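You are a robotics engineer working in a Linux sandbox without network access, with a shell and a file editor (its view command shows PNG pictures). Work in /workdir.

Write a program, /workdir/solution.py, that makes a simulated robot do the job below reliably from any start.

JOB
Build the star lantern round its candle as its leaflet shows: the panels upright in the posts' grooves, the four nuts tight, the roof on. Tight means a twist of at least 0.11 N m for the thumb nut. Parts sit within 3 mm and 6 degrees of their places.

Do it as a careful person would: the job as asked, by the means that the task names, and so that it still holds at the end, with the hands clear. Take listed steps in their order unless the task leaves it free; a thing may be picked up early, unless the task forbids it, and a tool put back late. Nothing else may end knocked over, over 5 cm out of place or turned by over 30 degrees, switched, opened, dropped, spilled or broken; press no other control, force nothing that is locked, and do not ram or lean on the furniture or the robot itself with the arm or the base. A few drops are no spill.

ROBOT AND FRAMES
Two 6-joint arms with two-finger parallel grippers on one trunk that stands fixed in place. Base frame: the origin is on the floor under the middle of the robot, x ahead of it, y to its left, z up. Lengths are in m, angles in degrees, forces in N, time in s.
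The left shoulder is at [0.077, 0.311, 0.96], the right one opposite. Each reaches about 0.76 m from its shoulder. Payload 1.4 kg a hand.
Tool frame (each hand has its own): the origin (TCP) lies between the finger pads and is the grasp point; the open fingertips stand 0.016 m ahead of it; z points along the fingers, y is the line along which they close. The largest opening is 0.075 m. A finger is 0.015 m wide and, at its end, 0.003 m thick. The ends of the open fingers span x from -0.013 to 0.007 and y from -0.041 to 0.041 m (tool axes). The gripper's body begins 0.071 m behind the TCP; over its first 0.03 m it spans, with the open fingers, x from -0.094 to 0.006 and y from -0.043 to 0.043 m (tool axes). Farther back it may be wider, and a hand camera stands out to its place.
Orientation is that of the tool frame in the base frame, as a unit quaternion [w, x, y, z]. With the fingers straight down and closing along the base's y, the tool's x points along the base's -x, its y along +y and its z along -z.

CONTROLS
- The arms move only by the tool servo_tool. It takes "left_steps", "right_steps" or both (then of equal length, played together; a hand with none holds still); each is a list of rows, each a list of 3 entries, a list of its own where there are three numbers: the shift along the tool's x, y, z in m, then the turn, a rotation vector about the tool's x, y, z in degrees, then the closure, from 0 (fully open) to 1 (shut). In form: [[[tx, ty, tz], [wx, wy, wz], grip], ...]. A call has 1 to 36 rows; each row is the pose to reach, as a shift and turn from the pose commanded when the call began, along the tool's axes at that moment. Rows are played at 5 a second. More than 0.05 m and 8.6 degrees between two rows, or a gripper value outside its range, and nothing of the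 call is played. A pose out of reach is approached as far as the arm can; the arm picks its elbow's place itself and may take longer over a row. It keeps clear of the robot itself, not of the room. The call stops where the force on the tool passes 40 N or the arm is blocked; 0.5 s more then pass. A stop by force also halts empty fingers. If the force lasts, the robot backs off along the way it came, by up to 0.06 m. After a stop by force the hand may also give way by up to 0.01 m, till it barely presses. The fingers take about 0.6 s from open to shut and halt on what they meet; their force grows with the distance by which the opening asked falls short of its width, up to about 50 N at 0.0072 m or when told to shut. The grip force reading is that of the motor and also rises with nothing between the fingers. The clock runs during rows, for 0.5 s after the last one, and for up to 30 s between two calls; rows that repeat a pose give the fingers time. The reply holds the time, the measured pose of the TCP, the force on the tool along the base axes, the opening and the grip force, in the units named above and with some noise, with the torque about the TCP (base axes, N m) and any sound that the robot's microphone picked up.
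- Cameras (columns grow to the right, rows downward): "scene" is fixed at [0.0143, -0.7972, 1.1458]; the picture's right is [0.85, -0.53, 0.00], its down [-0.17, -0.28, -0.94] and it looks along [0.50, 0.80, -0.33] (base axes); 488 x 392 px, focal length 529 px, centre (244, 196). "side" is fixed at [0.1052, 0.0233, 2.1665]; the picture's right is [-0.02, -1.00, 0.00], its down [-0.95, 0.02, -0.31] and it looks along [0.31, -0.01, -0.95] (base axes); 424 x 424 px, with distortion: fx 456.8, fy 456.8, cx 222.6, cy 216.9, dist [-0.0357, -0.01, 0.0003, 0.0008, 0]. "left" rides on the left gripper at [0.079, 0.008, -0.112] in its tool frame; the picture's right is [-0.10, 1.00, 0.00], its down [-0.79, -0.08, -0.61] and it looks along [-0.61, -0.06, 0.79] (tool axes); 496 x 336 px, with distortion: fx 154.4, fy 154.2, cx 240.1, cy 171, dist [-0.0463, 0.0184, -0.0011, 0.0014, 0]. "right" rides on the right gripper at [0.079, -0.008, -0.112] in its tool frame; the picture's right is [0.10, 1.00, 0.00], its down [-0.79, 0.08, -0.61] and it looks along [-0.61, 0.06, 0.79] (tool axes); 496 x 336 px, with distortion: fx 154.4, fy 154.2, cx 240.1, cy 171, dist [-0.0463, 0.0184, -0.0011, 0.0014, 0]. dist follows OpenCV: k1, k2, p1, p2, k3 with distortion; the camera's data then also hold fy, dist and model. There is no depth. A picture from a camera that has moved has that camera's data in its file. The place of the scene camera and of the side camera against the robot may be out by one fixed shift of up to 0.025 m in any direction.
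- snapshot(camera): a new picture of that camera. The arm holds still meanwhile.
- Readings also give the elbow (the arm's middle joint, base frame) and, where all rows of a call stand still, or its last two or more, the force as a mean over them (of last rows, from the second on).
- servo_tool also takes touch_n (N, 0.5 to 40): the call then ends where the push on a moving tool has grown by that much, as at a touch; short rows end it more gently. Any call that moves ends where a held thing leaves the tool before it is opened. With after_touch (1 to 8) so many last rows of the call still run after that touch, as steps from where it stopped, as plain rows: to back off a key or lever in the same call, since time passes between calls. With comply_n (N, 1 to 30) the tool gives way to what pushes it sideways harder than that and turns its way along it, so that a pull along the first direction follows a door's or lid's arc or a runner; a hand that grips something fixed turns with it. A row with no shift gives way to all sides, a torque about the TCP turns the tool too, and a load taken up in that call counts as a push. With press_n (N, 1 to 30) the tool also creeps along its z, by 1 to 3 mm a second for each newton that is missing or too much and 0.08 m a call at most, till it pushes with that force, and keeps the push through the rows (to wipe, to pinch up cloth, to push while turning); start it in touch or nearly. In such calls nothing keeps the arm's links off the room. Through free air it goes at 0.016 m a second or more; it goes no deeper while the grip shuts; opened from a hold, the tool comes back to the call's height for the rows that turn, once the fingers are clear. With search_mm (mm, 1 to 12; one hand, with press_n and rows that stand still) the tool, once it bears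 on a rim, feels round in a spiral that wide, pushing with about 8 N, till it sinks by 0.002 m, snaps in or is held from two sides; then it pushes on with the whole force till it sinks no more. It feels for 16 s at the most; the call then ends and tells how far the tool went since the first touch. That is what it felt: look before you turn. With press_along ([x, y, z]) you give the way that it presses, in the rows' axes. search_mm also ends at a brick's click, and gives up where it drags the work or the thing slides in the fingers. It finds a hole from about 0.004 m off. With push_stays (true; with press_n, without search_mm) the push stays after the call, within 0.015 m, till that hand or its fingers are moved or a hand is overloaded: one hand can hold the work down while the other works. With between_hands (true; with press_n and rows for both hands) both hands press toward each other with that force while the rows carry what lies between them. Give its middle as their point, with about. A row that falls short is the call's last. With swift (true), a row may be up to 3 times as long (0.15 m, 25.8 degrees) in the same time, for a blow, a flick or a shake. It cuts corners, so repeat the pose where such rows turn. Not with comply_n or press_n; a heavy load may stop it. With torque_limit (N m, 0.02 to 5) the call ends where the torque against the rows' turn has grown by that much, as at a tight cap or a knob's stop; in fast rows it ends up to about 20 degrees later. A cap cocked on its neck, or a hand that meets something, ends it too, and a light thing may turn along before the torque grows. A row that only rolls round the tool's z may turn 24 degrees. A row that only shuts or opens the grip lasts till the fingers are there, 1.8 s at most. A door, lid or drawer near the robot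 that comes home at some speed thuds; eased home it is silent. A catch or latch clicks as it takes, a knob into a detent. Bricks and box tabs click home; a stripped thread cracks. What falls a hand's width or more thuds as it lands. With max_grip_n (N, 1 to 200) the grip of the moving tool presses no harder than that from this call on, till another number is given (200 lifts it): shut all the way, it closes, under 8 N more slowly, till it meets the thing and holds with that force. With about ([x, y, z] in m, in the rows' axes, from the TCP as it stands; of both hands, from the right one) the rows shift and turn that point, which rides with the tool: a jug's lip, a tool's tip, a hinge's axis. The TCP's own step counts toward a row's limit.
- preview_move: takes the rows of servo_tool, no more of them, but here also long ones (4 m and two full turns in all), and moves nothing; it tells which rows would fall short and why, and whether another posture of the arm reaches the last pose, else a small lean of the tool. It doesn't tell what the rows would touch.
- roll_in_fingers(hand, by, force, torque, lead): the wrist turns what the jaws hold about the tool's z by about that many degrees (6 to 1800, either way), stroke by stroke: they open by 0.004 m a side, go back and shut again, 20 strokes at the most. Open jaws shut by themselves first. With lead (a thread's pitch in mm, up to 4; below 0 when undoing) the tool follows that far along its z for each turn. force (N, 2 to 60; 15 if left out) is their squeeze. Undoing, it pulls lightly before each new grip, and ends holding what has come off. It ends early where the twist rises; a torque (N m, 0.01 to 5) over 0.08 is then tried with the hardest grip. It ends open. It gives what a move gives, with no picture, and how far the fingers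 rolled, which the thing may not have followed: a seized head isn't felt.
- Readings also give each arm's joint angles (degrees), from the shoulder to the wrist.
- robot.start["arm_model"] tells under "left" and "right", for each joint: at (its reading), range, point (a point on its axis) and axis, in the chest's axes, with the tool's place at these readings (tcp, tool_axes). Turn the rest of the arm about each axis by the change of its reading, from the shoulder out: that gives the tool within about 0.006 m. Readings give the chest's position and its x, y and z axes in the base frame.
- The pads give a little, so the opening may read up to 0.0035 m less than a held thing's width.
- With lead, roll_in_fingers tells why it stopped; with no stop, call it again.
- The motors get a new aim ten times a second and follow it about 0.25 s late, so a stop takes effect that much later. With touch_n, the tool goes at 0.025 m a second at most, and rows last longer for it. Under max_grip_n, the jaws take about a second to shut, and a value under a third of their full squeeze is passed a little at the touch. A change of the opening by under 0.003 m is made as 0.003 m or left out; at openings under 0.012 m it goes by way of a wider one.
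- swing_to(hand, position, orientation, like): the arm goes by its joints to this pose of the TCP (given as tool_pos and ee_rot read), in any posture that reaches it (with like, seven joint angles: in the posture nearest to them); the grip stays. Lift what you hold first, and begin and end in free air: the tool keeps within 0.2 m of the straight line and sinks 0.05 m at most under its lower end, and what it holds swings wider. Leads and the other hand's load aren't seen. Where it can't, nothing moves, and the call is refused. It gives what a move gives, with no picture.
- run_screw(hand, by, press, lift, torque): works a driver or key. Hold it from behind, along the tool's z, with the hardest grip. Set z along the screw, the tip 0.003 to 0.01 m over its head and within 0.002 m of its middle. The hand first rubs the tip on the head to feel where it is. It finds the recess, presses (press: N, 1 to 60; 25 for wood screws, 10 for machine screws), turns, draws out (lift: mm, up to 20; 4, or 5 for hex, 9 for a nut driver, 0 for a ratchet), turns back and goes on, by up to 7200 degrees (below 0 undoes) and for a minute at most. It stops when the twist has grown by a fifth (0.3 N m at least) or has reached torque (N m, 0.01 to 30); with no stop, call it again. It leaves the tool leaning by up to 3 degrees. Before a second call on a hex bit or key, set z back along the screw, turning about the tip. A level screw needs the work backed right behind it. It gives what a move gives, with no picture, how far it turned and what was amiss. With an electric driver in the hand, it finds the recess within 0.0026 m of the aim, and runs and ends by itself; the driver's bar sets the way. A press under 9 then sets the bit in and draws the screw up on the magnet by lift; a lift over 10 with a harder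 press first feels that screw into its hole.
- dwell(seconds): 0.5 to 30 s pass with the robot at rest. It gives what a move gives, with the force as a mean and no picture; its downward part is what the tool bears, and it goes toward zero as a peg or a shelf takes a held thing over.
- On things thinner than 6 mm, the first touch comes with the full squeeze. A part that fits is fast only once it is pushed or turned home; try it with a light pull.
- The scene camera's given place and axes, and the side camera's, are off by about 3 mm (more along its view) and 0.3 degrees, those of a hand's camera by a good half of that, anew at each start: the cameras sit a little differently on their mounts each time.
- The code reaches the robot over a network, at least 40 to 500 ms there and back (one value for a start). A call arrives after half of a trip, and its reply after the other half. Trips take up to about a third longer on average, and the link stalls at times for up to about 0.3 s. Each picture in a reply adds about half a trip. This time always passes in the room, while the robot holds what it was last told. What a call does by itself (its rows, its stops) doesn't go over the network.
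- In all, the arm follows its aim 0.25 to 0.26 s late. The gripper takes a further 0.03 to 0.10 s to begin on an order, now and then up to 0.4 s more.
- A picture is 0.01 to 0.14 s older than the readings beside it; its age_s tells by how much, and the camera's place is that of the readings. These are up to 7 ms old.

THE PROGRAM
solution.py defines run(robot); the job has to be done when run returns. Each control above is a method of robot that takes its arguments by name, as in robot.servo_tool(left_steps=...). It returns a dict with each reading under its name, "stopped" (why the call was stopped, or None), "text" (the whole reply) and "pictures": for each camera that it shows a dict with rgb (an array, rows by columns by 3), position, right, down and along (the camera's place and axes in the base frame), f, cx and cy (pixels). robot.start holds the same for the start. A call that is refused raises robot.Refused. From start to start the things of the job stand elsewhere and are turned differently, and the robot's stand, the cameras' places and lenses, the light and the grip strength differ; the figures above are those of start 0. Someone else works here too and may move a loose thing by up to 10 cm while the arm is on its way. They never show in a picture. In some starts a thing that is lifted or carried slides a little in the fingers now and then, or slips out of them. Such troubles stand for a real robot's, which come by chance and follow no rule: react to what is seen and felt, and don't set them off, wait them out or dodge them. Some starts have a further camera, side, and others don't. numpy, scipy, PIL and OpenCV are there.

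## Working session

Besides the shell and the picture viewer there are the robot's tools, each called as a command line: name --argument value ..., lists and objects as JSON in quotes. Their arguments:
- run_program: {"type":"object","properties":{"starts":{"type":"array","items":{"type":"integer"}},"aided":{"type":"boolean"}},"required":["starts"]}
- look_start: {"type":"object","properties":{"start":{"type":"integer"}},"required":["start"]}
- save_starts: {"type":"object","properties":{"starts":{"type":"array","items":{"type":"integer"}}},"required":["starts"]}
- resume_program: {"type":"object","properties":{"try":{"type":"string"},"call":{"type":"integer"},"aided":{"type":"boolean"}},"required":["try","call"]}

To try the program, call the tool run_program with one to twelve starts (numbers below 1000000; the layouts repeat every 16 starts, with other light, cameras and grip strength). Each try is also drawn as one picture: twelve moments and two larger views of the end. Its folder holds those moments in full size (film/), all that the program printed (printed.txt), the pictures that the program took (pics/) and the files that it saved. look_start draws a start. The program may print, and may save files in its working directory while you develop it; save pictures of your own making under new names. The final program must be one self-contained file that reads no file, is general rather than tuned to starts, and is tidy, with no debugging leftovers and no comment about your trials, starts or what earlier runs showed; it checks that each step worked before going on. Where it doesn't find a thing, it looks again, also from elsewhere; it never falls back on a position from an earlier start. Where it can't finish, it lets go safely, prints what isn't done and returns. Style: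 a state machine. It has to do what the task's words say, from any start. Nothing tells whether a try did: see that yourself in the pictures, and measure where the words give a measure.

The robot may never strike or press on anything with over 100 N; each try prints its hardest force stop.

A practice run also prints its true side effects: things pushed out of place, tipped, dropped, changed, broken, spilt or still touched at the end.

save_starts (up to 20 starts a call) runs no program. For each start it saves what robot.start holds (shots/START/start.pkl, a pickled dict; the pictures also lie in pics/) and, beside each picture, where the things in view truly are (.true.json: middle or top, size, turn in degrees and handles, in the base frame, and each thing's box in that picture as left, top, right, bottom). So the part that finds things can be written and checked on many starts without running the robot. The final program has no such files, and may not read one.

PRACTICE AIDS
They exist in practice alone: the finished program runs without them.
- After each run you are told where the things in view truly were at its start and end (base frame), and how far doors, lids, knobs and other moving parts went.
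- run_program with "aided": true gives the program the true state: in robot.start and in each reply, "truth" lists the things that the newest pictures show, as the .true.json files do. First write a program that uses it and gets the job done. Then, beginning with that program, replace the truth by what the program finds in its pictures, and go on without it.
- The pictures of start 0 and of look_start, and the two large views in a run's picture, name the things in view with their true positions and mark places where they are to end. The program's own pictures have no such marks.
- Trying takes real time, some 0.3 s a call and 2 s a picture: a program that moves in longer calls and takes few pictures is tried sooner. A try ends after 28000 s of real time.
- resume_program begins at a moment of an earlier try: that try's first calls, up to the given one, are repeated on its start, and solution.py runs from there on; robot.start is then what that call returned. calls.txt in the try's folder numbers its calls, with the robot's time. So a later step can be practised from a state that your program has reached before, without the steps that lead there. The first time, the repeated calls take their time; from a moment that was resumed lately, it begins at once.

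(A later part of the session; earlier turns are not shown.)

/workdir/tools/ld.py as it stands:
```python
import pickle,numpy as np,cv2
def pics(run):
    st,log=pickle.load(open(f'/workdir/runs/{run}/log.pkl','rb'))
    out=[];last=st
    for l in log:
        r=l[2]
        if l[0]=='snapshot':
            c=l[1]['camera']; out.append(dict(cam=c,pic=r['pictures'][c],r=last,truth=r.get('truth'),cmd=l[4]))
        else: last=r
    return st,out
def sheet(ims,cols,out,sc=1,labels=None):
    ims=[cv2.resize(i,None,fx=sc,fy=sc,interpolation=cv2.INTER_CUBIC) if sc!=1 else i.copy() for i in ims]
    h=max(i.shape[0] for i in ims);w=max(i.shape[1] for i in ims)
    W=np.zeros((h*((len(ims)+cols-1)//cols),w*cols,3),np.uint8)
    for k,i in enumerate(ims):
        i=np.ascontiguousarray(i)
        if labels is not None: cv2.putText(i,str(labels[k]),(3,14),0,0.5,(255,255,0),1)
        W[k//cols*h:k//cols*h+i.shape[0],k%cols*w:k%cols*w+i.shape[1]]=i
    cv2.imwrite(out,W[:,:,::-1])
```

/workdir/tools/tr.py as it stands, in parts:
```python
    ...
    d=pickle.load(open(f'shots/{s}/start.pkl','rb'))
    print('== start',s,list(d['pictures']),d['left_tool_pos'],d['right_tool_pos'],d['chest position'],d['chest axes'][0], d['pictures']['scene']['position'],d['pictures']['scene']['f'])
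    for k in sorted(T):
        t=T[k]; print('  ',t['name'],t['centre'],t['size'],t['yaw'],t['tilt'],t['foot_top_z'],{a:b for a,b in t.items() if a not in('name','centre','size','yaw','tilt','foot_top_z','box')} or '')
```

View /workdir/view/a.png

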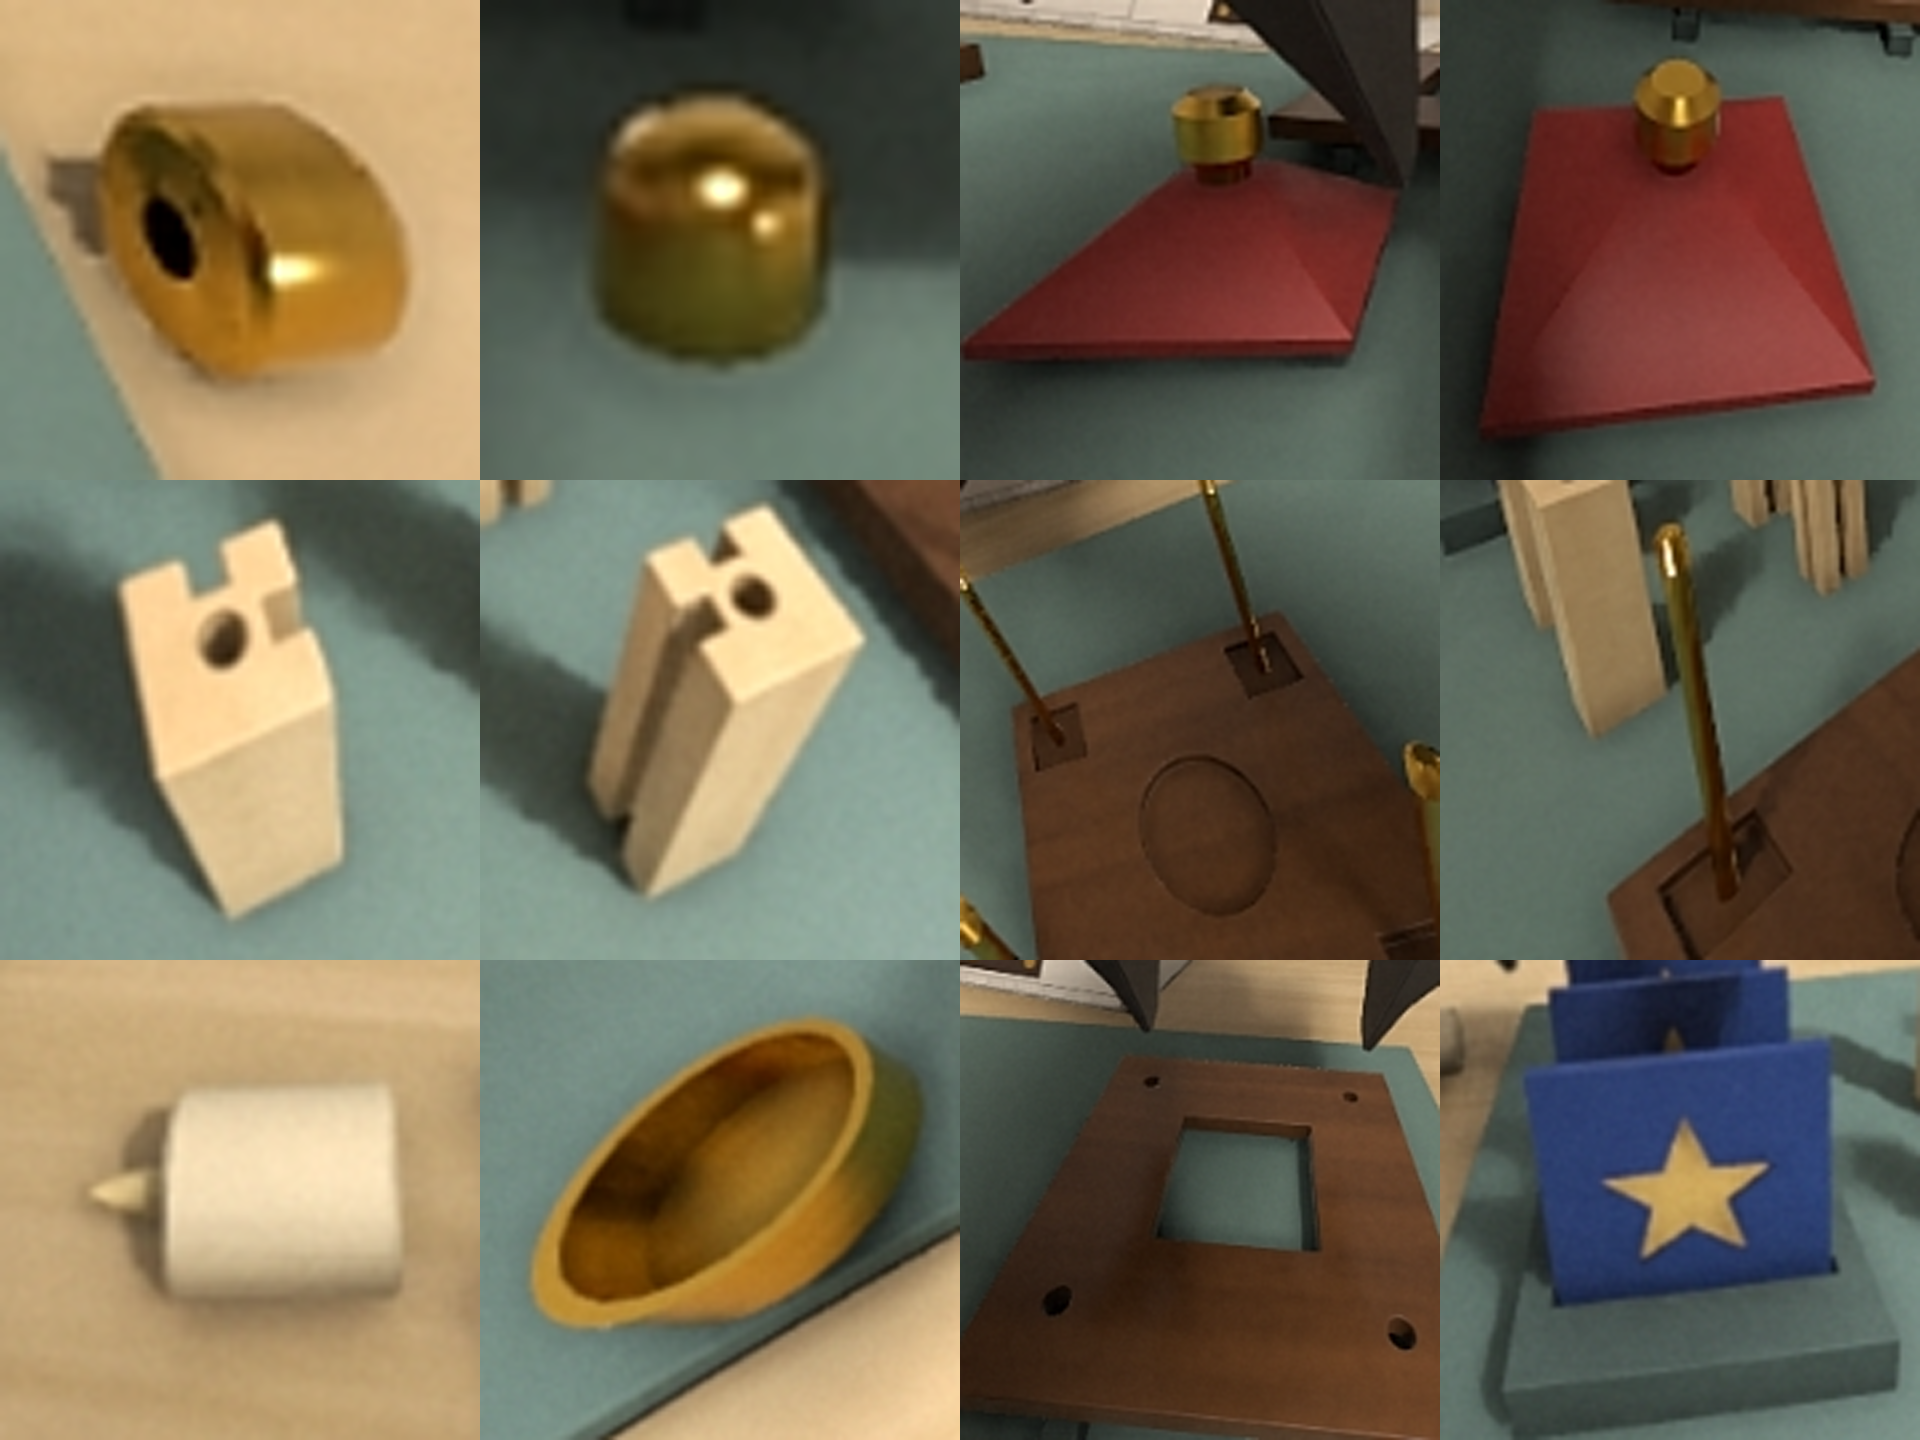

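```bash
cd /workdir; cat > src/a_geo.py <<'E'
"""Builds the star lantern: cup, candle, posts, panels, top frame, nuts, roof.

The hand cameras fit edge models of the parts to their pictures. A Kalman filter
turns these fits into the parts' poses and into the error of each arm. Every part
is planned as a grasp that is reachable and free at both its ends, steered to its
seat by sight, and checked there. A state machine orders the steps and repeats
those that fail.
"""
import itertools

import cv2
import numpy as np
from scipy.spatial.transform import Rotation

MM = 1e-3
DEG = np.pi / 180
HANDS = ("left", "right")
UP = np.array([0.0, 0.0, 1.0])


# ---------------------------------------------------------------- poses

def rot_x(a):
    c, s = np.cos(a), np.sin(a)
    return np.array([[1, 0, 0], [0, c, -s], [0, s, c]])


def rot_y(a):
    c, s = np.cos(a), np.sin(a)
    return np.array([[c, 0, s], [0, 1, 0], [-s, 0, c]])


def rot_z(a):
    c, s = np.cos(a), np.sin(a)
    return np.array([[c, -s, 0], [s, c, 0], [0, 0, 1]])


def rot_exp(w):
    return cv2.Rodrigues(np.asarray(w, float))[0]


def rot_log(R):
    return Rotation.from_matrix(R).as_rotvec()


def pose(p=(0, 0, 0), R=None):
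    T = np.eye(4)
    T[:3, 3] = p
    if R is not None:
        T[:3, :3] = R
    return T


def inv(T):
    return pose(-T[:3, :3].T @ T[:3, 3], T[:3, :3].T)


def apply(T, points):
    return np.asarray(points) @ T[:3, :3].T + T[:3, 3]


def shifted(T, d):
    return pose(T[:3, 3] + d, T[:3, :3])


def nudged(T, d):
    """T shifted by d[:3] and turned about its own origin by d[3:], in its parent's axes."""
    return pose(T[:3, 3] + d[:3], rot_exp(d[3:]) @ T[:3, :3])


def offset(A, B):
    """The nudge that takes pose A to pose B."""
    return np.r_[B[:3, 3] - A[:3, 3], rot_log(B[:3, :3] @ A[:3, :3].T)]


def unit(v):
    v = np.asarray(v, float)
    return v / np.maximum(np.linalg.norm(v, axis=-1, keepdims=True), 1e-12)


def norm(v):
    return float(np.linalg.norm(v))


def skew(v):
    return np.array([[0, -v[2], v[1]], [v[2], 0, -v[0]], [-v[1], v[0], 0]])


def wrap(a, period=2 * np.pi):
    return (a + period / 2) % period - period / 2


def yaw_of(T):
    return float(np.arctan2(T[1, 0] - T[0, 1], T[0, 0] + T[1, 1]))


def tilt_of(T):
    return float(np.arccos(np.clip(T[2, 2], -1, 1)))

E
cat > tools/v0.py <<'E'
# prototype fitter for geometry measurement
exec(open('/workdir/src/a_geo.py').read())
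import sys; sys.path.insert(0,'/workdir/tools')
from ld import *
np.set_printoptions(precision=3,suppress=True,linewidth=170)
class Shape:
    def __init__(s): s.e=[]; s.solids=[]; s.g=0
    def edge(s,a,b,na,nb,mode,tone,name):
        s.e.append((np.r_[a,b,unit(na),unit(nb)],mode,tone,name))
    def prism(s,poly,z0,z1,tone,name,hole=False,sides=True,bottom=True,smooth=False):
        poly=np.array(poly,float); n=len(poly)
        N=[np.r_[unit([poly[(i+1)%n][1]-poly[i][1],poly[i][0]-poly[(i+1)%n][0]]),0]*(-1 if hole else 1) for i in range(n)]
        for i in range(n):
            a,b=poly[i],poly[(i+1)%n]
            s.edge([*a,z1],[*b,z1],UP,N[i],0,tone,name+'_top')
            if bottom: s.edge([*a,z0],[*b,z0],-UP,N[i],0,tone,name+'_bot')
            if sides: s.edge([*a,z0],[*a,z1],N[i-1],N[i],1 if smooth else 0,tone,name+'_side')
    def lathe(s,prof,tone,name,at=(0,0),n=24,ph=0,flat=False):
        # prof: (r,z,sharp) from the bottom outward up
        an=ph+np.arange(n+1)*2*np.pi/n; mid=(an[1:]+an[:-1])/2; k=np.cos(np.pi/n)
        sc=1/k if flat else 2/(1+k)
        pt=lambda j,i:[at[0]+prof[j][0]*sc*np.cos(an[i]),at[1]+prof[j][0]*sc*np.sin(an[i]),prof[j][1]]
        def nm(j,i):
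            dr,dz=prof[j+1][0]-prof[j][0],prof[j+1][1]-prof[j][1]
            return [dz*np.cos(mid[i]),dz*np.sin(mid[i]),-dr]
        for j in range(len(prof)-1):
            for i in range(n):
                if prof[j][1]!=prof[j+1][1]: s.edge(pt(j,i),pt(j+1,i),nm(j,i-1),nm(j,i),0 if flat else 1,tone,f'{name}_s{j}')
                if j>0: s.edge(pt(j,i),pt(j,i+1),nm(j-1,i),nm(j,i),0 if prof[j][2] else 1,tone,f'{name}_r{j}')
    def box(s,lo,hi): s.solids.append((np.array(lo,float)*MM,np.array(hi,float)*MM))
    def done(s):
        E=np.array([e[0] for e in s.e]); s.A=E[:,:3]*MM;s.B=E[:,3:6]*MM;s.Na=E[:,6:9];s.Nb=E[:,9:]
        s.mode=np.array([e[1] for e in s.e]); s.tone=np.array([e[2] for e in s.e]); s.name=np.array([e[3] for e in s.e]); return s
def rect(a,b,x=0,y=0): return [(x-a,y-b),(x+a,y-b),(x+a,y+b),(x-a,y+b)]
def circ(r,x=0,y=0,n=16): return [(x+r*np.cos(t),y+r*np.sin(t)) for t in np.arange(n)*2*np.pi/n]
G=dict(mx=165,my=345,mh=9,bw=60,bh=12,rs=44,rr=2,rh=116,sock=10.6,rec=20.7,pw=10,gw=2.7,gd=5,bore=3,fo=21,fh=3,star=24,starz=40,
       nr=9,nc=10,cr=20,ci=18,er=31,ez=6,eh=8.5,pz=26,pr=7,kr=9,kz=31,kt=41,kr2=6.5,rackx0=-25,rackx1=150,racky=46,rackh=14,ftx=0)
def shapes(G):
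    g=type('g',(),G);S={}
    s=S['mat']=Shape(); s.prism(rect(g.mx,g.my),-g.mh,0,0,'mat'); s.box((-g.mx,-g.my,-g.mh),(g.mx,g.my,0))
    s=S['lantern base']=Shape(); s.prism(rect(g.bw,g.bw),0,g.bh,1,'plate'); s.box((-g.bw,-g.bw,0),(g.bw,g.bw,g.bh))
    s.prism(circ(g.rec,n=24),0,g.bh,1,'recess',True,False,False)
    for x,y in rect(g.rs,g.rs):
        s.lathe([(g.rr,g.bh+3,0),(g.rr,g.rh-2,0),(g.rr*.5,g.rh,0),(0,g.rh,0)],2,'rod',(x,y),12); s.box((x-1.6,y-1.6,0),(x+1.6,y+1.6,g.rh-1))
        s.prism(rect(g.sock,g.sock,x,y),0,g.bh,1,'sock',True,False,False)
    s=S['grooved post']=Shape(); w=g.pw;a=g.gw;d=w-g.gd
    s.prism(rect(w,w),0,85,3,'post'); s.box((-w,-w,0),(w,w,85)); s.prism(circ(g.bore,n=12),0,85,3,'bore',True,False,False)
    for k in (0,1):
        R=rot_z(k*np.pi/2)
        for sg in(-1,1):
            s.edge(R@[w,sg*a,85],R@[d,sg*a,85],UP,R@[0,-sg,0],0,3,'gside'); s.edge(R@[w,sg*a,0],R@[w,sg*a,85],R@[1,0,0],R@[1,-sg*.01,0],0,3,'glip')
        s.edge(R@[d,-a,85],R@[d,a,85],UP,R@[1,0,0],0,3,'gfloor')
    s=S['star panel']=Shape(); s.prism(rect(36,2),0,80,4,'panel'); s.box((-36,-2,0),(36,2,80))
    for sg in(-1,1):
        pts=[[(g.star if i%2==0 else g.star*G.get('stin',.4))*np.sin(i*np.pi/5),sg*2,g.starz+(g.star if i%2==0 else g.star*G.get('stin',.4))*np.cos(i*np.pi/5)] for i in range(11)]
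        for i in range(10): s.edge(pts[i],pts[i+1],[0,sg,0],[0,sg,0],0,4,'star')
    s=S['top frame']=Shape(); s.prism(rect(60,60),0,8,1,'frame'); s.prism(rect(g.fo,g.fo),0,8,1,'open',True,False)
    for lo,hi in(((-60,-60),(60,-g.fo)),((-60,g.fo),(60,60)),((-60,-60),(-g.fo,60)),((g.fo,-60),(60,60))): s.box((*lo,0),(*hi,8))
    for x,y in rect(g.rs,g.rs): s.prism(circ(g.fh,x,y,12),0,8,1,'fhole',True,False,False)
    s=S['thumb nut']=Shape(); s.lathe([(0,0,1),(g.nr,0,1),(g.nr,g.nc,0),(g.nr*.85,g.nc+(16-g.nc)*G.get('n1',.5),0),(g.nr*.5,g.nc+(16-g.nc)*G.get('n2',.87),0),(0,16,0)],2,'nut',n=16); s.box((-7,-7,0),(7,7,13))
    s=S['candle cup']=Shape(); s.lathe([(0,0,1),(g.cr,0,1),(g.cr,16,1),(g.ci,16,1),(g.ci,15,0)],2,'cup'); s.box((-14,-14,0),(14,14,15))
    s=S['battery candle']=Shape(); s.lathe([(0,0,1),(17,0,1),(17,40,1),(0,40,0)],5,'candle'); s.box((-12,-12,0),(12,12,40))
    s=S['lantern roof']=Shape(); s.lathe([(0,g.ez,1),(g.er,g.ez,1),(g.er,g.eh,1),(g.pr,g.pz,1),(0,g.pz,0)],6,'roof',n=4,ph=np.pi/4,flat=True); s.box((-g.er,-g.er,g.ez),(g.er,g.er,g.eh)); s.box((-14,-14,0),(14,14,18))
    s.lathe([(0,g.kz,0),(g.kr,g.kz,1),(g.kr,g.kt,1),(g.kr2,44,1),(0,44,0)],2,'knob',n=16); s.box((-7,-7,g.kz),(7,7,44))
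    s=S['rack']=Shape(); s.prism([(g.rackx0,-g.racky),(g.rackx1,-g.racky),(g.rackx1,g.racky),(g.rackx0,g.racky)],0,g.rackh,0,'rack'); s.box((g.rackx0,-g.racky,0),(g.rackx1,g.racky,g.rackh))
    return {k:v.done() for k,v in S.items()}
class View:
    def __init__(s,pic):
        s.rgb=pic['rgb']; s.img=pic['rgb'].astype(np.float32); s.h,s.w=s.rgb.shape[:2]
        s.f=np.array([pic['f'],pic.get('fy',pic['f'])]); s.c=np.array([pic['cx'],pic['cy']],float)-PIX; s.k=np.array(pic.get('dist',np.zeros(5)),float)
        U,_,V=np.linalg.svd(np.c_[pic['right'],pic['down'],pic['along']]); s.T=pose(pic['position'],U@V); s.T0=s.T.copy()
        g=cv2.GaussianBlur(s.img,(0,0),1); s.dark=cv2.dilate(((g.max(2)<85)&(g.max(2)-g.min(2)<12)&(np.arange(s.h)[:,None]>140)).astype(np.uint8),np.ones((7,7),np.uint8))
    def px(s,Pc):
        z=np.maximum(Pc[...,2],1e-3); x=Pc[...,0]/z;y=Pc[...,1]/z; r2=x*x+y*y;k=s.k; f=1+r2*(k[0]+r2*(k[1]+r2*k[4]))
        return np.stack([x*f+2*k[2]*x*y+k[3]*(r2+2*x*x),y*f+k[2]*(r2+2*y*y)+2*k[3]*x*y],-1)*s.f+s.c
    def project(s,P): return s.px((P-s.T[:3,3])@s.T[:3,:3])
PIX=0.5
def hidden(C,P,things,S):
    hid=np.zeros(len(P),bool)
    for kind,T in things:
        Ti=inv(T);c=apply(Ti,C);d=apply(Ti,P)-c; d=np.where(np.abs(d)<1e-9,1e-9,d)
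        for lo,hi in S[kind].solids:
            a=(lo+3e-4-c)/d;b=(hi-3e-4-c)/d
            t0=np.minimum(a,b).max(1);t1=np.maximum(a,b).min(1); hid|=(t0<t1)&(t0<1)&(t1>0)
    return hid
def samples(v,things,S,gap=2.):
    out=[];C=v.T[:3,3]
    for k,(kind,T) in enumerate(things):
        s=S[kind];c=apply(inv(T),C);m=unit(c-(s.A+s.B)/2)
        fa=(m*s.Na).sum(1)>0;fb=(m*s.Nb).sum(1)>0
        ix=np.nonzero(np.where(s.mode==1,fa!=fb,fa|fb))[0]
        A=apply(T,s.A[ix]);B=apply(T,s.B[ix]); dist=np.linalg.norm((A+B)/2-C,axis=1)
        n=np.clip(np.round(np.linalg.norm(np.cross(B-A,unit((A+B)/2-C)),axis=1)/dist*v.f[0]/gap+.25),0,150).astype(int)
        e=np.repeat(ix,n); fr=(np.arange(n.sum())-np.repeat(np.cumsum(n)-n,n)+.5)/np.repeat(n,n)
        P=apply(T,s.A[e]+fr[:,None]*(s.B[e]-s.A[e])); D=unit((s.B[e]-s.A[e])@T[:3,:3].T); O=(s.Na[e]+s.Nb[e])@T[:3,:3].T
        out.append((np.full(len(e),k),e,fr,P,D,O,fa[e]!=fb[e],s.tone[e],s.name[e]))
    o,e,fr,P,D,O,sil,tone,name=[np.concatenate(x) for x in zip(*out)]
    Pc=(P-C)@v.T[:3,:3];uv=v.px(Pc)
    ok=(Pc[:,2]>.02)&(uv>3).all(1)&(uv[:,0]<v.w-4)&(uv[:,1]<v.h-4)&(np.hypot(Pc[:,0],Pc[:,1])<2.2*Pc[:,2])
    ok[ok]&=~hidden(C,P[ok],things,S); ok[ok]&=v.dark[uv[ok,1].astype(int),uv[ok,0].astype(int)]==0
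    o,e,fr,P,D,O,sil,tone,name,uv=[x[ok] for x in(o,e,fr,P,D,O,sil,tone,name,uv)]
    t=unit(v.project(P+D*1e-4)-uv); n=np.c_[-t[:,1],t[:,0]]; n*=np.where(((v.project(P+O*1e-4)-uv)*n).sum(1)<0,-1,1)[:,None]
    return dict(o=o,e=e,fr=fr,P=P,uv=uv,t=t,n=n,sil=sil,tone=tone,name=name)
def search(v,m,L,img=None):
    x=np.arange(-L-1.5,L+1.51,.5)
    pr=0
    for a in(-1,0,1):
        q=(m['uv'][:,None]+x[None,:,None]*m['n'][:,None]+a*m['t'][:,None]).astype(np.float32)
        pr=pr+cv2.remap(v.img if img is None else img,q[...,0],q[...,1],cv2.INTER_CUBIC,borderMode=cv2.BORDER_REPLICATE)/3
    g=pr[:,4:]-pr[:,:-4]; g=g-0.6*g.mean(2,keepdims=True)*m['sil'][:,None,None]; g=np.linalg.norm(g,axis=2); xs=x[2:-2]
    pk=(g[:,1:-1]>=g[:,2:])&(g[:,1:-1]>g[:,:-2]); sc=pk*g[:,1:-1]*np.exp(-.5*(xs[1:-1]/L)**2)
    j=sc.argmax(1)+1;i=np.arange(len(j));a,b,c=g[i,j-1],g[i,j],g[i,j+1]
    d=xs[j]+.25*(a-c)/np.minimum(a-2*b+c,-1e-6)
    return d,np.where(sc.max(1)>0,b**2/(b**2+15**2),0)
def pjac(v,m):
    return np.stack([((v.project(m['P']+e*1e-5)-m['uv'])*m['n']).sum(1)/1e-5 for e in np.eye(3)],1)
def fitcam(v,things,S,Ls=(12,8,6,4,3,2,2,1.5),use=None):
    for L in Ls:
        m=samples(v,things,S); d,w=search(v,m,L); w=w*np.where(m['sil'],1,.3 if L<4 else 0)
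        if use is not None: w=w*use(m)
        g=pjac(v,m); J=-np.c_[g,np.cross(m['P']-v.T[:3,3],g)]; x=np.zeros(6)
        for it in range(6):
            r=d-J@x; ww=w/(1+(r/(.25*L*(2 if it<2 else 1)))**2)**2
            pri=np.diag([1/.01**2]*3+[1/.1**2]*3)*(10 if L>4 else .1)
            x=np.linalg.solve(J.T@(J*ww[:,None])+pri,J.T@(ww*d)-pri@offset(v.T0,v.T))
        v.T=nudged(v.T,x)
    return m,r,ww,w
def draw(v,things,S,sc=3):
    im=cv2.resize(v.rgb,None,fx=sc,fy=sc,interpolation=cv2.INTER_CUBIC); m=samples(v,things,S)
    for uv,s in zip(m['uv'],m['sil']):
        cv2.circle(im,tuple(np.round(((uv+.5)*sc-.5)*16).astype(int)),12,(255,0,255) if s else (0,255,255),-1,cv2.LINE_AA,4)
    return im
def from_truth(tr):
    out=[]
    for t in tr:
        R=rot_z(t['yaw']*DEG)
        if t['name']=='star panel': R=R@rot_x(-t['tilt']*DEG*PSIGN)
        elif t['tilt']>5: continue
        h=t['size'][2]; c=np.array(t['centre']); 
        if t['name']=='star panel': out.append((t['name'],pose(c-R[:,2]*h/2,R)))
        else: out.append((t['name'],pose([c[0],c[1],t['foot_top_z'][0]],R)))
    return out
PSIGN=-1
E
cat > tools/t2.py <<'E'
exec(open('/workdir/tools/v0.py').read())
S=shapes(G); st,P=pics('004_start18')
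th=from_truth(st['truth'])+[('mat',pose([.465,.02,.749])),('rack',pose([.465,.32,.749]))]
ims=[]
for i in (0,1,50,51):
    v=View(P[i]['pic']); ims.append(draw(v,th,S,2))
sheet(ims,2,'view/a.png')
E
python3 tools/t2.py
```

```text
(no output)
```

View /workdir/view/a.png

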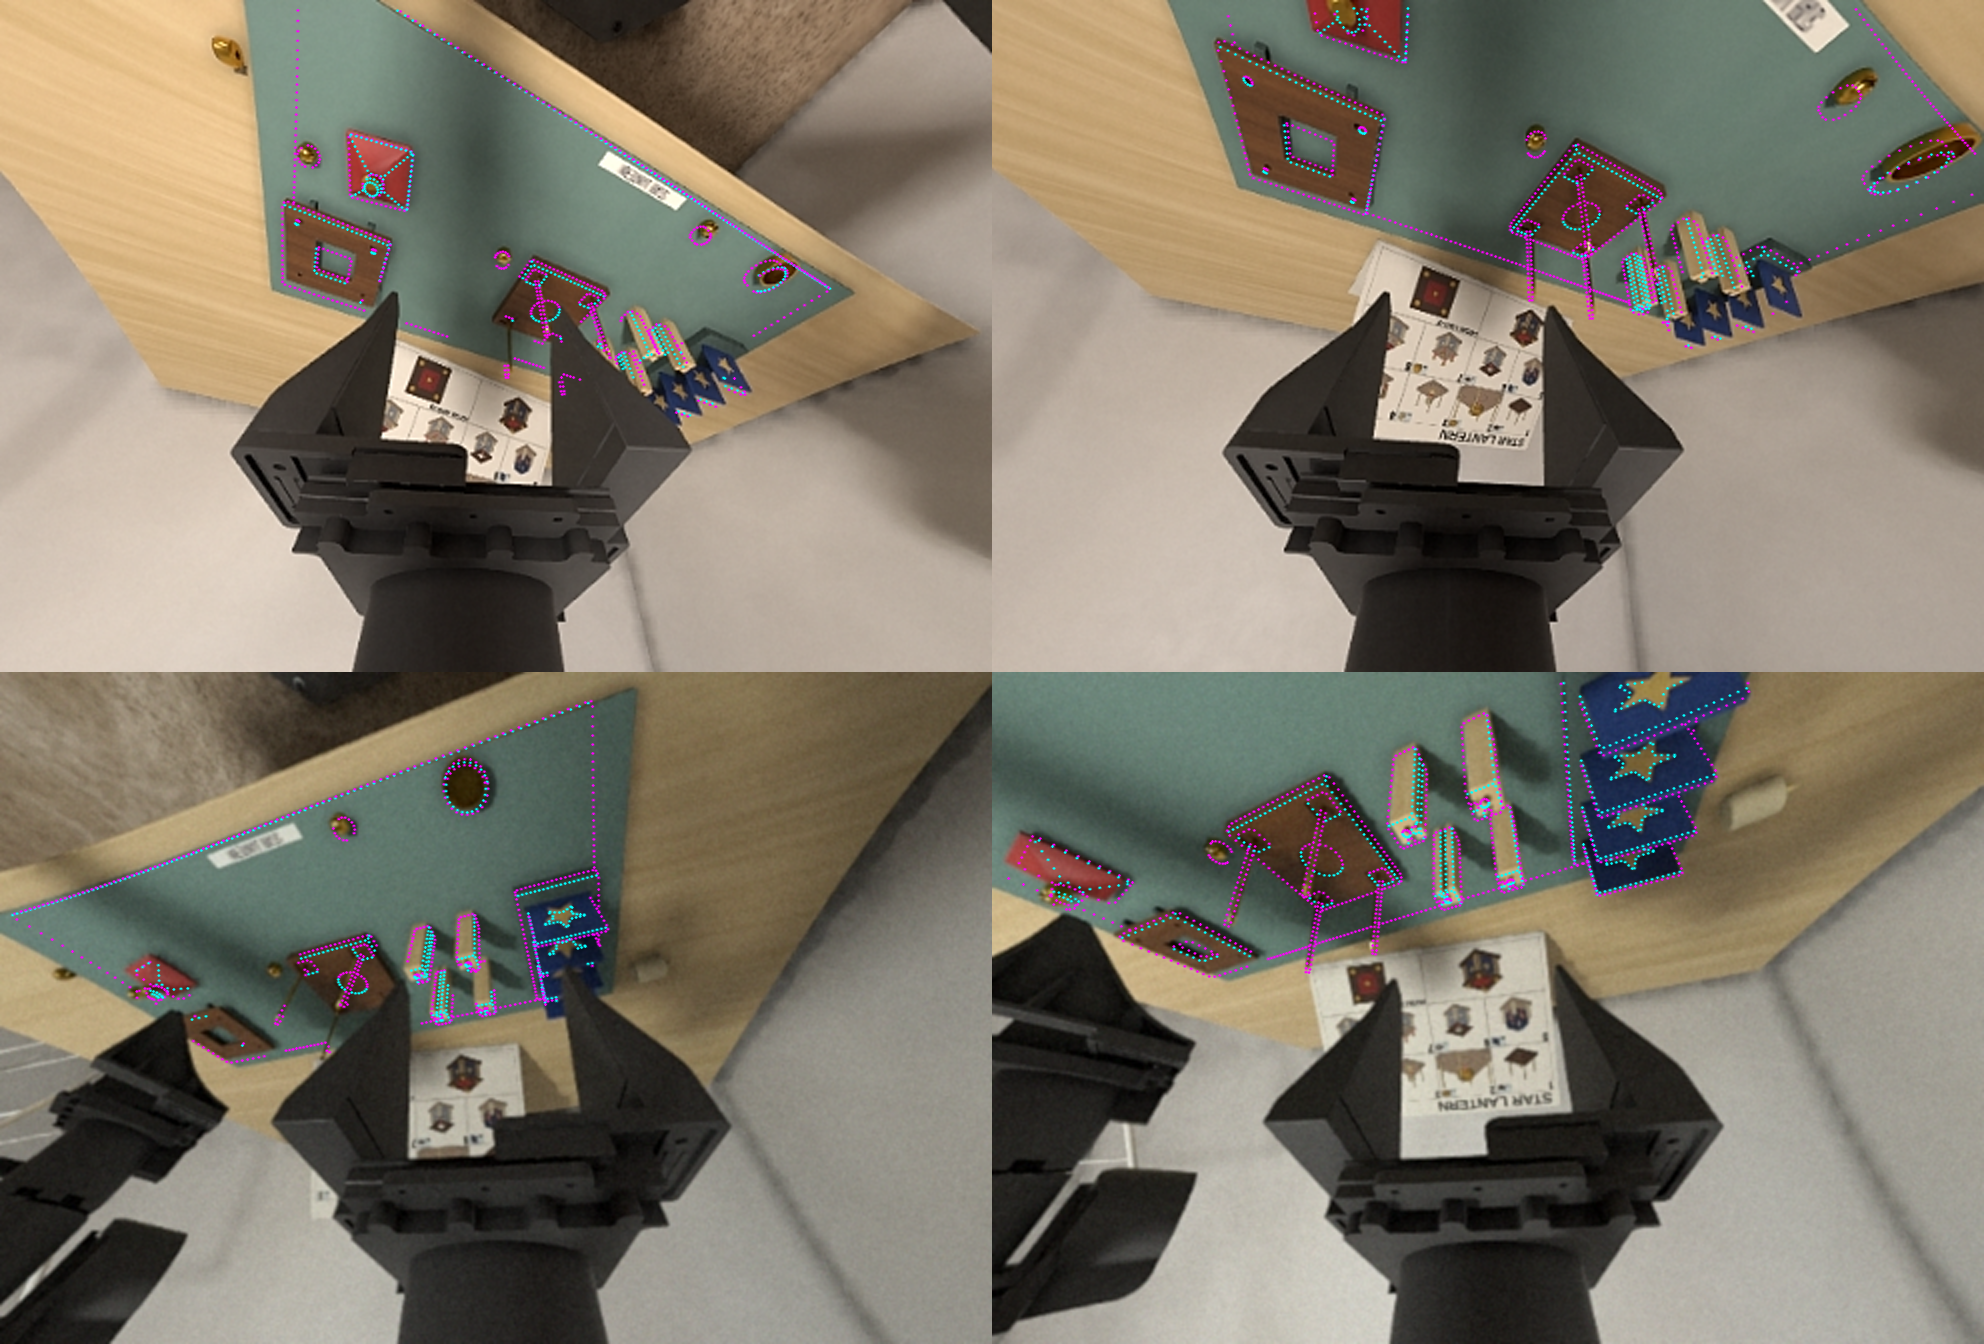

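```bash
cd /workdir; cat > tools/ba0.py <<'E'
exec(open('/workdir/tools/v0.py').read())
G.update(mx=180,my=370,stin=.4,n1=.5,n2=.87)
S=shapes(G)
views=[]
for run in ('004_start18','004_start2'):
    st,P=pics(run)
    for i,p in enumerate(P):
        if p['cam'] in HANDS and not 23<=i<=49: 
            v=View(p['pic']); v.p=p; v.run=run; v.i=i; views.append(v)
th=from_truth(st['truth'])+[('mat',pose([.485,.02,.749])),('rack',pose([.465,.32,.749]))]
keys=[k for k in G if k not in('ftx','bw','mh')]
def things_for(v): return [t if not(v.run=='004_start2' and t[0]=='lantern roof') else (t[0],pose([9,9,9])) for t in th]
for v in views: fitcam(v,things_for(v),S,(10,8,6,4,3),use=lambda m:np.where(m['name']=='mat_top',.0,1)*(m['tone']!=0))
th0=list(th);G0=dict(G)
for it,L in enumerate((6,5,4,3,2,2,2,1.5,1.5,1.5)):
    S=shapes(G);dS=[shapes({**G,k:G[k]+.01}) for k in keys]
    nG=len(keys);N=nG+6*len(th)+1; H=np.zeros((N,N));b=np.zeros(N);back=[];res={}
    for v in views:
        tt=things_for(v);m=samples(v,tt,S);d,w=search(v,m,L); w=w*np.where(m['sil'],1,.5 if L<4 else 0)/(1+(d/(.5*L))**2)**2/(1+np.linalg.norm(m['P']-v.T[:3,3],axis=1)**2/.25**2)
        g=pjac(v,m);Jc=-np.c_[g,np.cross(m['P']-v.T[:3,3],g)];J=np.zeros((len(d),N))
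        for k,(kind,T) in enumerate(tt):
            s=m['o']==k
            if not s.any(): continue
            J[s,nG+6*k:nG+6*k+6]=np.c_[g[s],np.cross(m['P'][s]-T[:3,3],g[s])]
            e=m['e'][s];f=m['fr'][s,None];gl=g[s]@T[:3,:3]
            for j in range(nG):
                J[s,j]=((((dS[j][kind].A[e]-S[kind].A[e])*(1-f)+(dS[j][kind].B[e]-S[kind].B[e])*f))*gl).sum(1)/.01
        Hc=np.linalg.inv(Jc.T@(Jc*w[:,None])+np.diag([1/.02**2]*3+[1/.1**2]*3));X=Jc.T@(J*w[:,None]);bc=Jc.T@(w*d)
        H+=J.T@(J*w[:,None])-X.T@Hc@X;b+=J.T@(w*d)-X.T@Hc@bc;back.append((Hc,X,bc))
        for nm in set(m['name']):
            s=m['name']==nm;res.setdefault(nm,[]).append(np.c_[d[s],w[s],m['sil'][s]])
    pri=np.r_[[1/2.**2 if k not in('stin','n1','n2') else 100 for k in keys],np.concatenate([[1/.0001**2]*3+[1/.0001**2]*2+[1/.005**2] if k not in('mat','rack','star panel') else ([1/.03**2]*2+[1e12]*3+[1/.001**2] if k!='star panel' else [1/.0003**2]*3+[1/.1**2]*3) for k,_ in th]),1]
    x0=np.r_[[G[k]-G0[k] for k in keys],np.concatenate([offset(a[1],c[1]) for a,c in zip(th0,th)]),0]
    x=np.linalg.solve(H+np.diag(pri),b-pri*x0)
    for j,k in enumerate(keys): G[k]+=x[j]
    th=[(k,nudged(T,x[nG+6*i:nG+6*i+6])) for i,(k,T) in enumerate(th)]
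    for v,(Hc,X,bc) in zip(views,back): v.T=nudged(v.T,Hc@(bc-X@x))
print({k:round(float(G[k]),2) for k in keys})
for (k,T),(_,T0) in zip(th,th0): print(k,T[:3,3].round(4),(offset(T0,T)*[1e3,1e3,1e3,57.3,57.3,57.3]).round(2))
for nm in sorted(res):
    a=np.concatenate(res[nm]);o=nm
    for s in(1,0):
        c=a[a[:,2]==s]
        if c[:,1].sum()>20: mu=np.average(c[:,0],weights=c[:,1]);o+=' | sil%d n=%d mean %.2f sd %.2f'%(s,c[:,1].sum(),mu,np.sqrt(np.average((c[:,0]-mu)**2,weights=c[:,1])))
    print(o)
pickle.dump((G,th,[(v.run,v.i,v.T) for v in views]),open('exp/ba0.pkl','wb'))
S=shapes(G);sheet([draw(views[i],things_for(views[i]),S,2) for i in(3,16,30,33)],2,'view/a.png')
E
time python3 tools/ba0.py
```

```text
{'mx': 179.63, 'my': 379.52, 'bh': 17.31, 'rs': 42.05, 'rr': 2.12, 'rh': 116.4, 'sock': 10.65, 'rec': 20.93, 'pw': 9.87, 'gw': 2.47, 'gd': 4.61, 'bore': 2.74, 'fo': 24.33, 'fh': 3.17, 'star': 24.97, 'starz': 40.72, 'nr': 8.26, 'nc': 10.59, 'cr': 19.65, 'ci': 19.98, 'er': 31.02, 'ez': 6.84, 'eh': 9.63, 'pz': 28.77, 'pr': 6.97, 'kr': 7.91, 'kz': 32.56, 'kt': 41.45, 'kr2': 5.05, 'rackx0': -22.73, 'rackx1': 147.72, 'racky': 46.86, 'rackh': 17.05, 'stin': 0.39, 'n1': 0.56, 'n2': 0.91}
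lantern base [0.505 0.02  0.749] [ 0.11 -0.04  0.2  -0.    0.   -0.01]
candle cup [0.326 0.25  0.749] [ 0.07  0.09  0.01 -0.    0.    0.01]
grooved post [0.465 0.21  0.749] [ 0.01  0.03 -0.03 -0.   -0.   -0.01]
star panel [0.466 0.32  0.753] [-0.47  0.12  0.31 -0.05  3.01  0.02]
grooved post [0.465 0.15  0.749] [ 0.02  0.05 -0.03 -0.   -0.    0.1 ]
star panel [0.508 0.32  0.753] [-0.45  0.24  0.24  0.05  3.01  0.07]
grooved post [0.54  0.21  0.749] [-0.   -0.05 -0.06  0.   -0.    0.01]
star panel [0.55  0.32  0.753] [-0.31  0.18  0.2   0.14  2.84  0.39]
grooved post [0.54  0.15  0.749] [ 0.03  0.02 -0.04 -0.   -0.    0.01]
star panel [0.592 0.32  0.753] [-0.21  0.14 -0.08 -0.15  3.03 -0.4 ]
top frame [ 0.555 -0.27   0.758] [-0.   -0.02 -0.11  0.    0.   -0.08]
lantern roof [ 0.424 -0.239  0.749] [-0.   -0.06  0.06  0.   -0.   -0.11]
thumb nut [0.325 0.122 0.749] [ 0.   -0.03  0.03  0.    0.    0.  ]
thumb nut [ 0.438 -0.31   0.749] [-0.02 -0.05  0.03  0.    0.   -0.  ]
thumb nut [ 0.46  -0.075  0.749] [-0.05 -0.02  0.01  0.   -0.    0.  ]
mat [0.484 0.02  0.749] [-0.57 -0.06 -0.   -0.   -0.   -0.01]
rack [0.463 0.32  0.749] [-1.99  0.05  0.   -0.   -0.   -0.01]
bore_top | sil1 n=234 mean -0.03 sd 0.20 | sil0 n=120 mean 0.09 sd 0.22
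cup_r1 | sil1 n=93 mean -0.23 sd 0.24
cup_r2 | sil1 n=98 mean 0.18 sd 0.34
cup_r3 | sil1 n=121 mean 0.02 sd 0.31
cup_s1 | sil1 n=27 mean -0.02 sd 0.35
cup_s3
fhole_top | sil1 n=174 mean 0.01 sd 0.21 | sil0 n=100 mean 0.07 sd 0.23
frame_bot | sil1 n=271 mean -0.21 sd 0.21
frame_side | sil1 n=23 mean -0.05 sd 0.26
frame_top | sil1 n=599 mean -0.08 sd 0.14 | sil0 n=185 mean 0.11 sd 0.33
gfloor | sil1 n=70 mean 0.01 sd 0.28 | sil0 n=24 mean -0.00 sd 0.36
glip | sil0 n=436 mean -0.06 sd 0.30
gside | sil1 n=136 mean -0.04 sd 0.19 | sil0 n=73 mean 0.11 sd 0.23
knob_r1 | sil1 n=25 mean -0.03 sd 0.26
knob_r2
knob_r3 | sil0 n=27 mean 0.08 sd 0.33
knob_s1
mat_bot | sil1 n=645 mean -0.04 sd 0.12
mat_side
mat_top | sil1 n=2213 mean -0.02 sd 0.13 | sil0 n=177 mean 0.28 sd 0.35
nut_r1 | sil1 n=195 mean -0.06 sd 0.24
nut_r2 | sil1 n=48 mean -0.07 sd 0.33
nut_r3 | sil1 n=115 mean 0.00 sd 0.30
nut_r4
nut_s1 | sil1 n=45 mean 0.11 sd 0.33
nut_s2 | sil1 n=24 mean 0.02 sd 0.29
nut_s3
open_bot | sil1 n=127 mean -0.17 sd 0.26
open_top | sil1 n=195 mean 0.02 sd 0.17 | sil0 n=95 mean -0.00 sd 0.37
panel_side | sil1 n=275 mean 0.05 sd 0.36 | sil0 n=56 mean 0.07 sd 0.46
panel_top | sil1 n=478 mean 0.02 sd 0.23 | sil0 n=189 mean 0.03 sd 0.31
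plate_bot | sil1 n=176 mean -0.40 sd 0.28
plate_side | sil1 n=43 mean -0.21 sd 0.23
plate_top | sil1 n=575 mean -0.04 sd 0.13 | sil0 n=260 mean 0.03 sd 0.21
post_bot | sil1 n=254 mean -0.14 sd 0.22
post_side | sil1 n=1228 mean -0.01 sd 0.18 | sil0 n=258 mean -0.06 sd 0.29
post_top | sil1 n=532 mean 0.05 sd 0.18 | sil0 n=229 mean 0.07 sd 0.29
rack_bot | sil1 n=184 mean -0.03 sd 0.16
rack_side
rack_top | sil1 n=51 mean 0.09 sd 0.29 | sil0 n=123 mean 0.04 sd 0.21
recess_top | sil1 n=51 mean 0.02 sd 0.28 | sil0 n=127 mean -0.01 sd 0.23
rod_r1 | sil1 n=42 mean 0.08 sd 0.37
rod_r2 | sil1 n=31 mean -0.01 sd 0.20
rod_s0 | sil1 n=1704 mean 0.00 sd 0.26
rod_s1 | sil1 n=88 mean -0.03 sd 0.32
roof_r1 | sil1 n=147 mean -0.08 sd 0.24
roof_r2 | sil1 n=197 mean 0.03 sd 0.13 | sil0 n=88 mean 0.03 sd 0.22
roof_r3
roof_s1
roof_s2 | sil0 n=58 mean 0.01 sd 0.29
sock_top | sil1 n=256 mean 0.04 sd 0.24 | sil0 n=210 mean -0.03 sd 0.25
star | sil0 n=277 mean 0.04 sd 0.32
real	0m55.716s
user	1m21.921s
sys	0m0.744s
```

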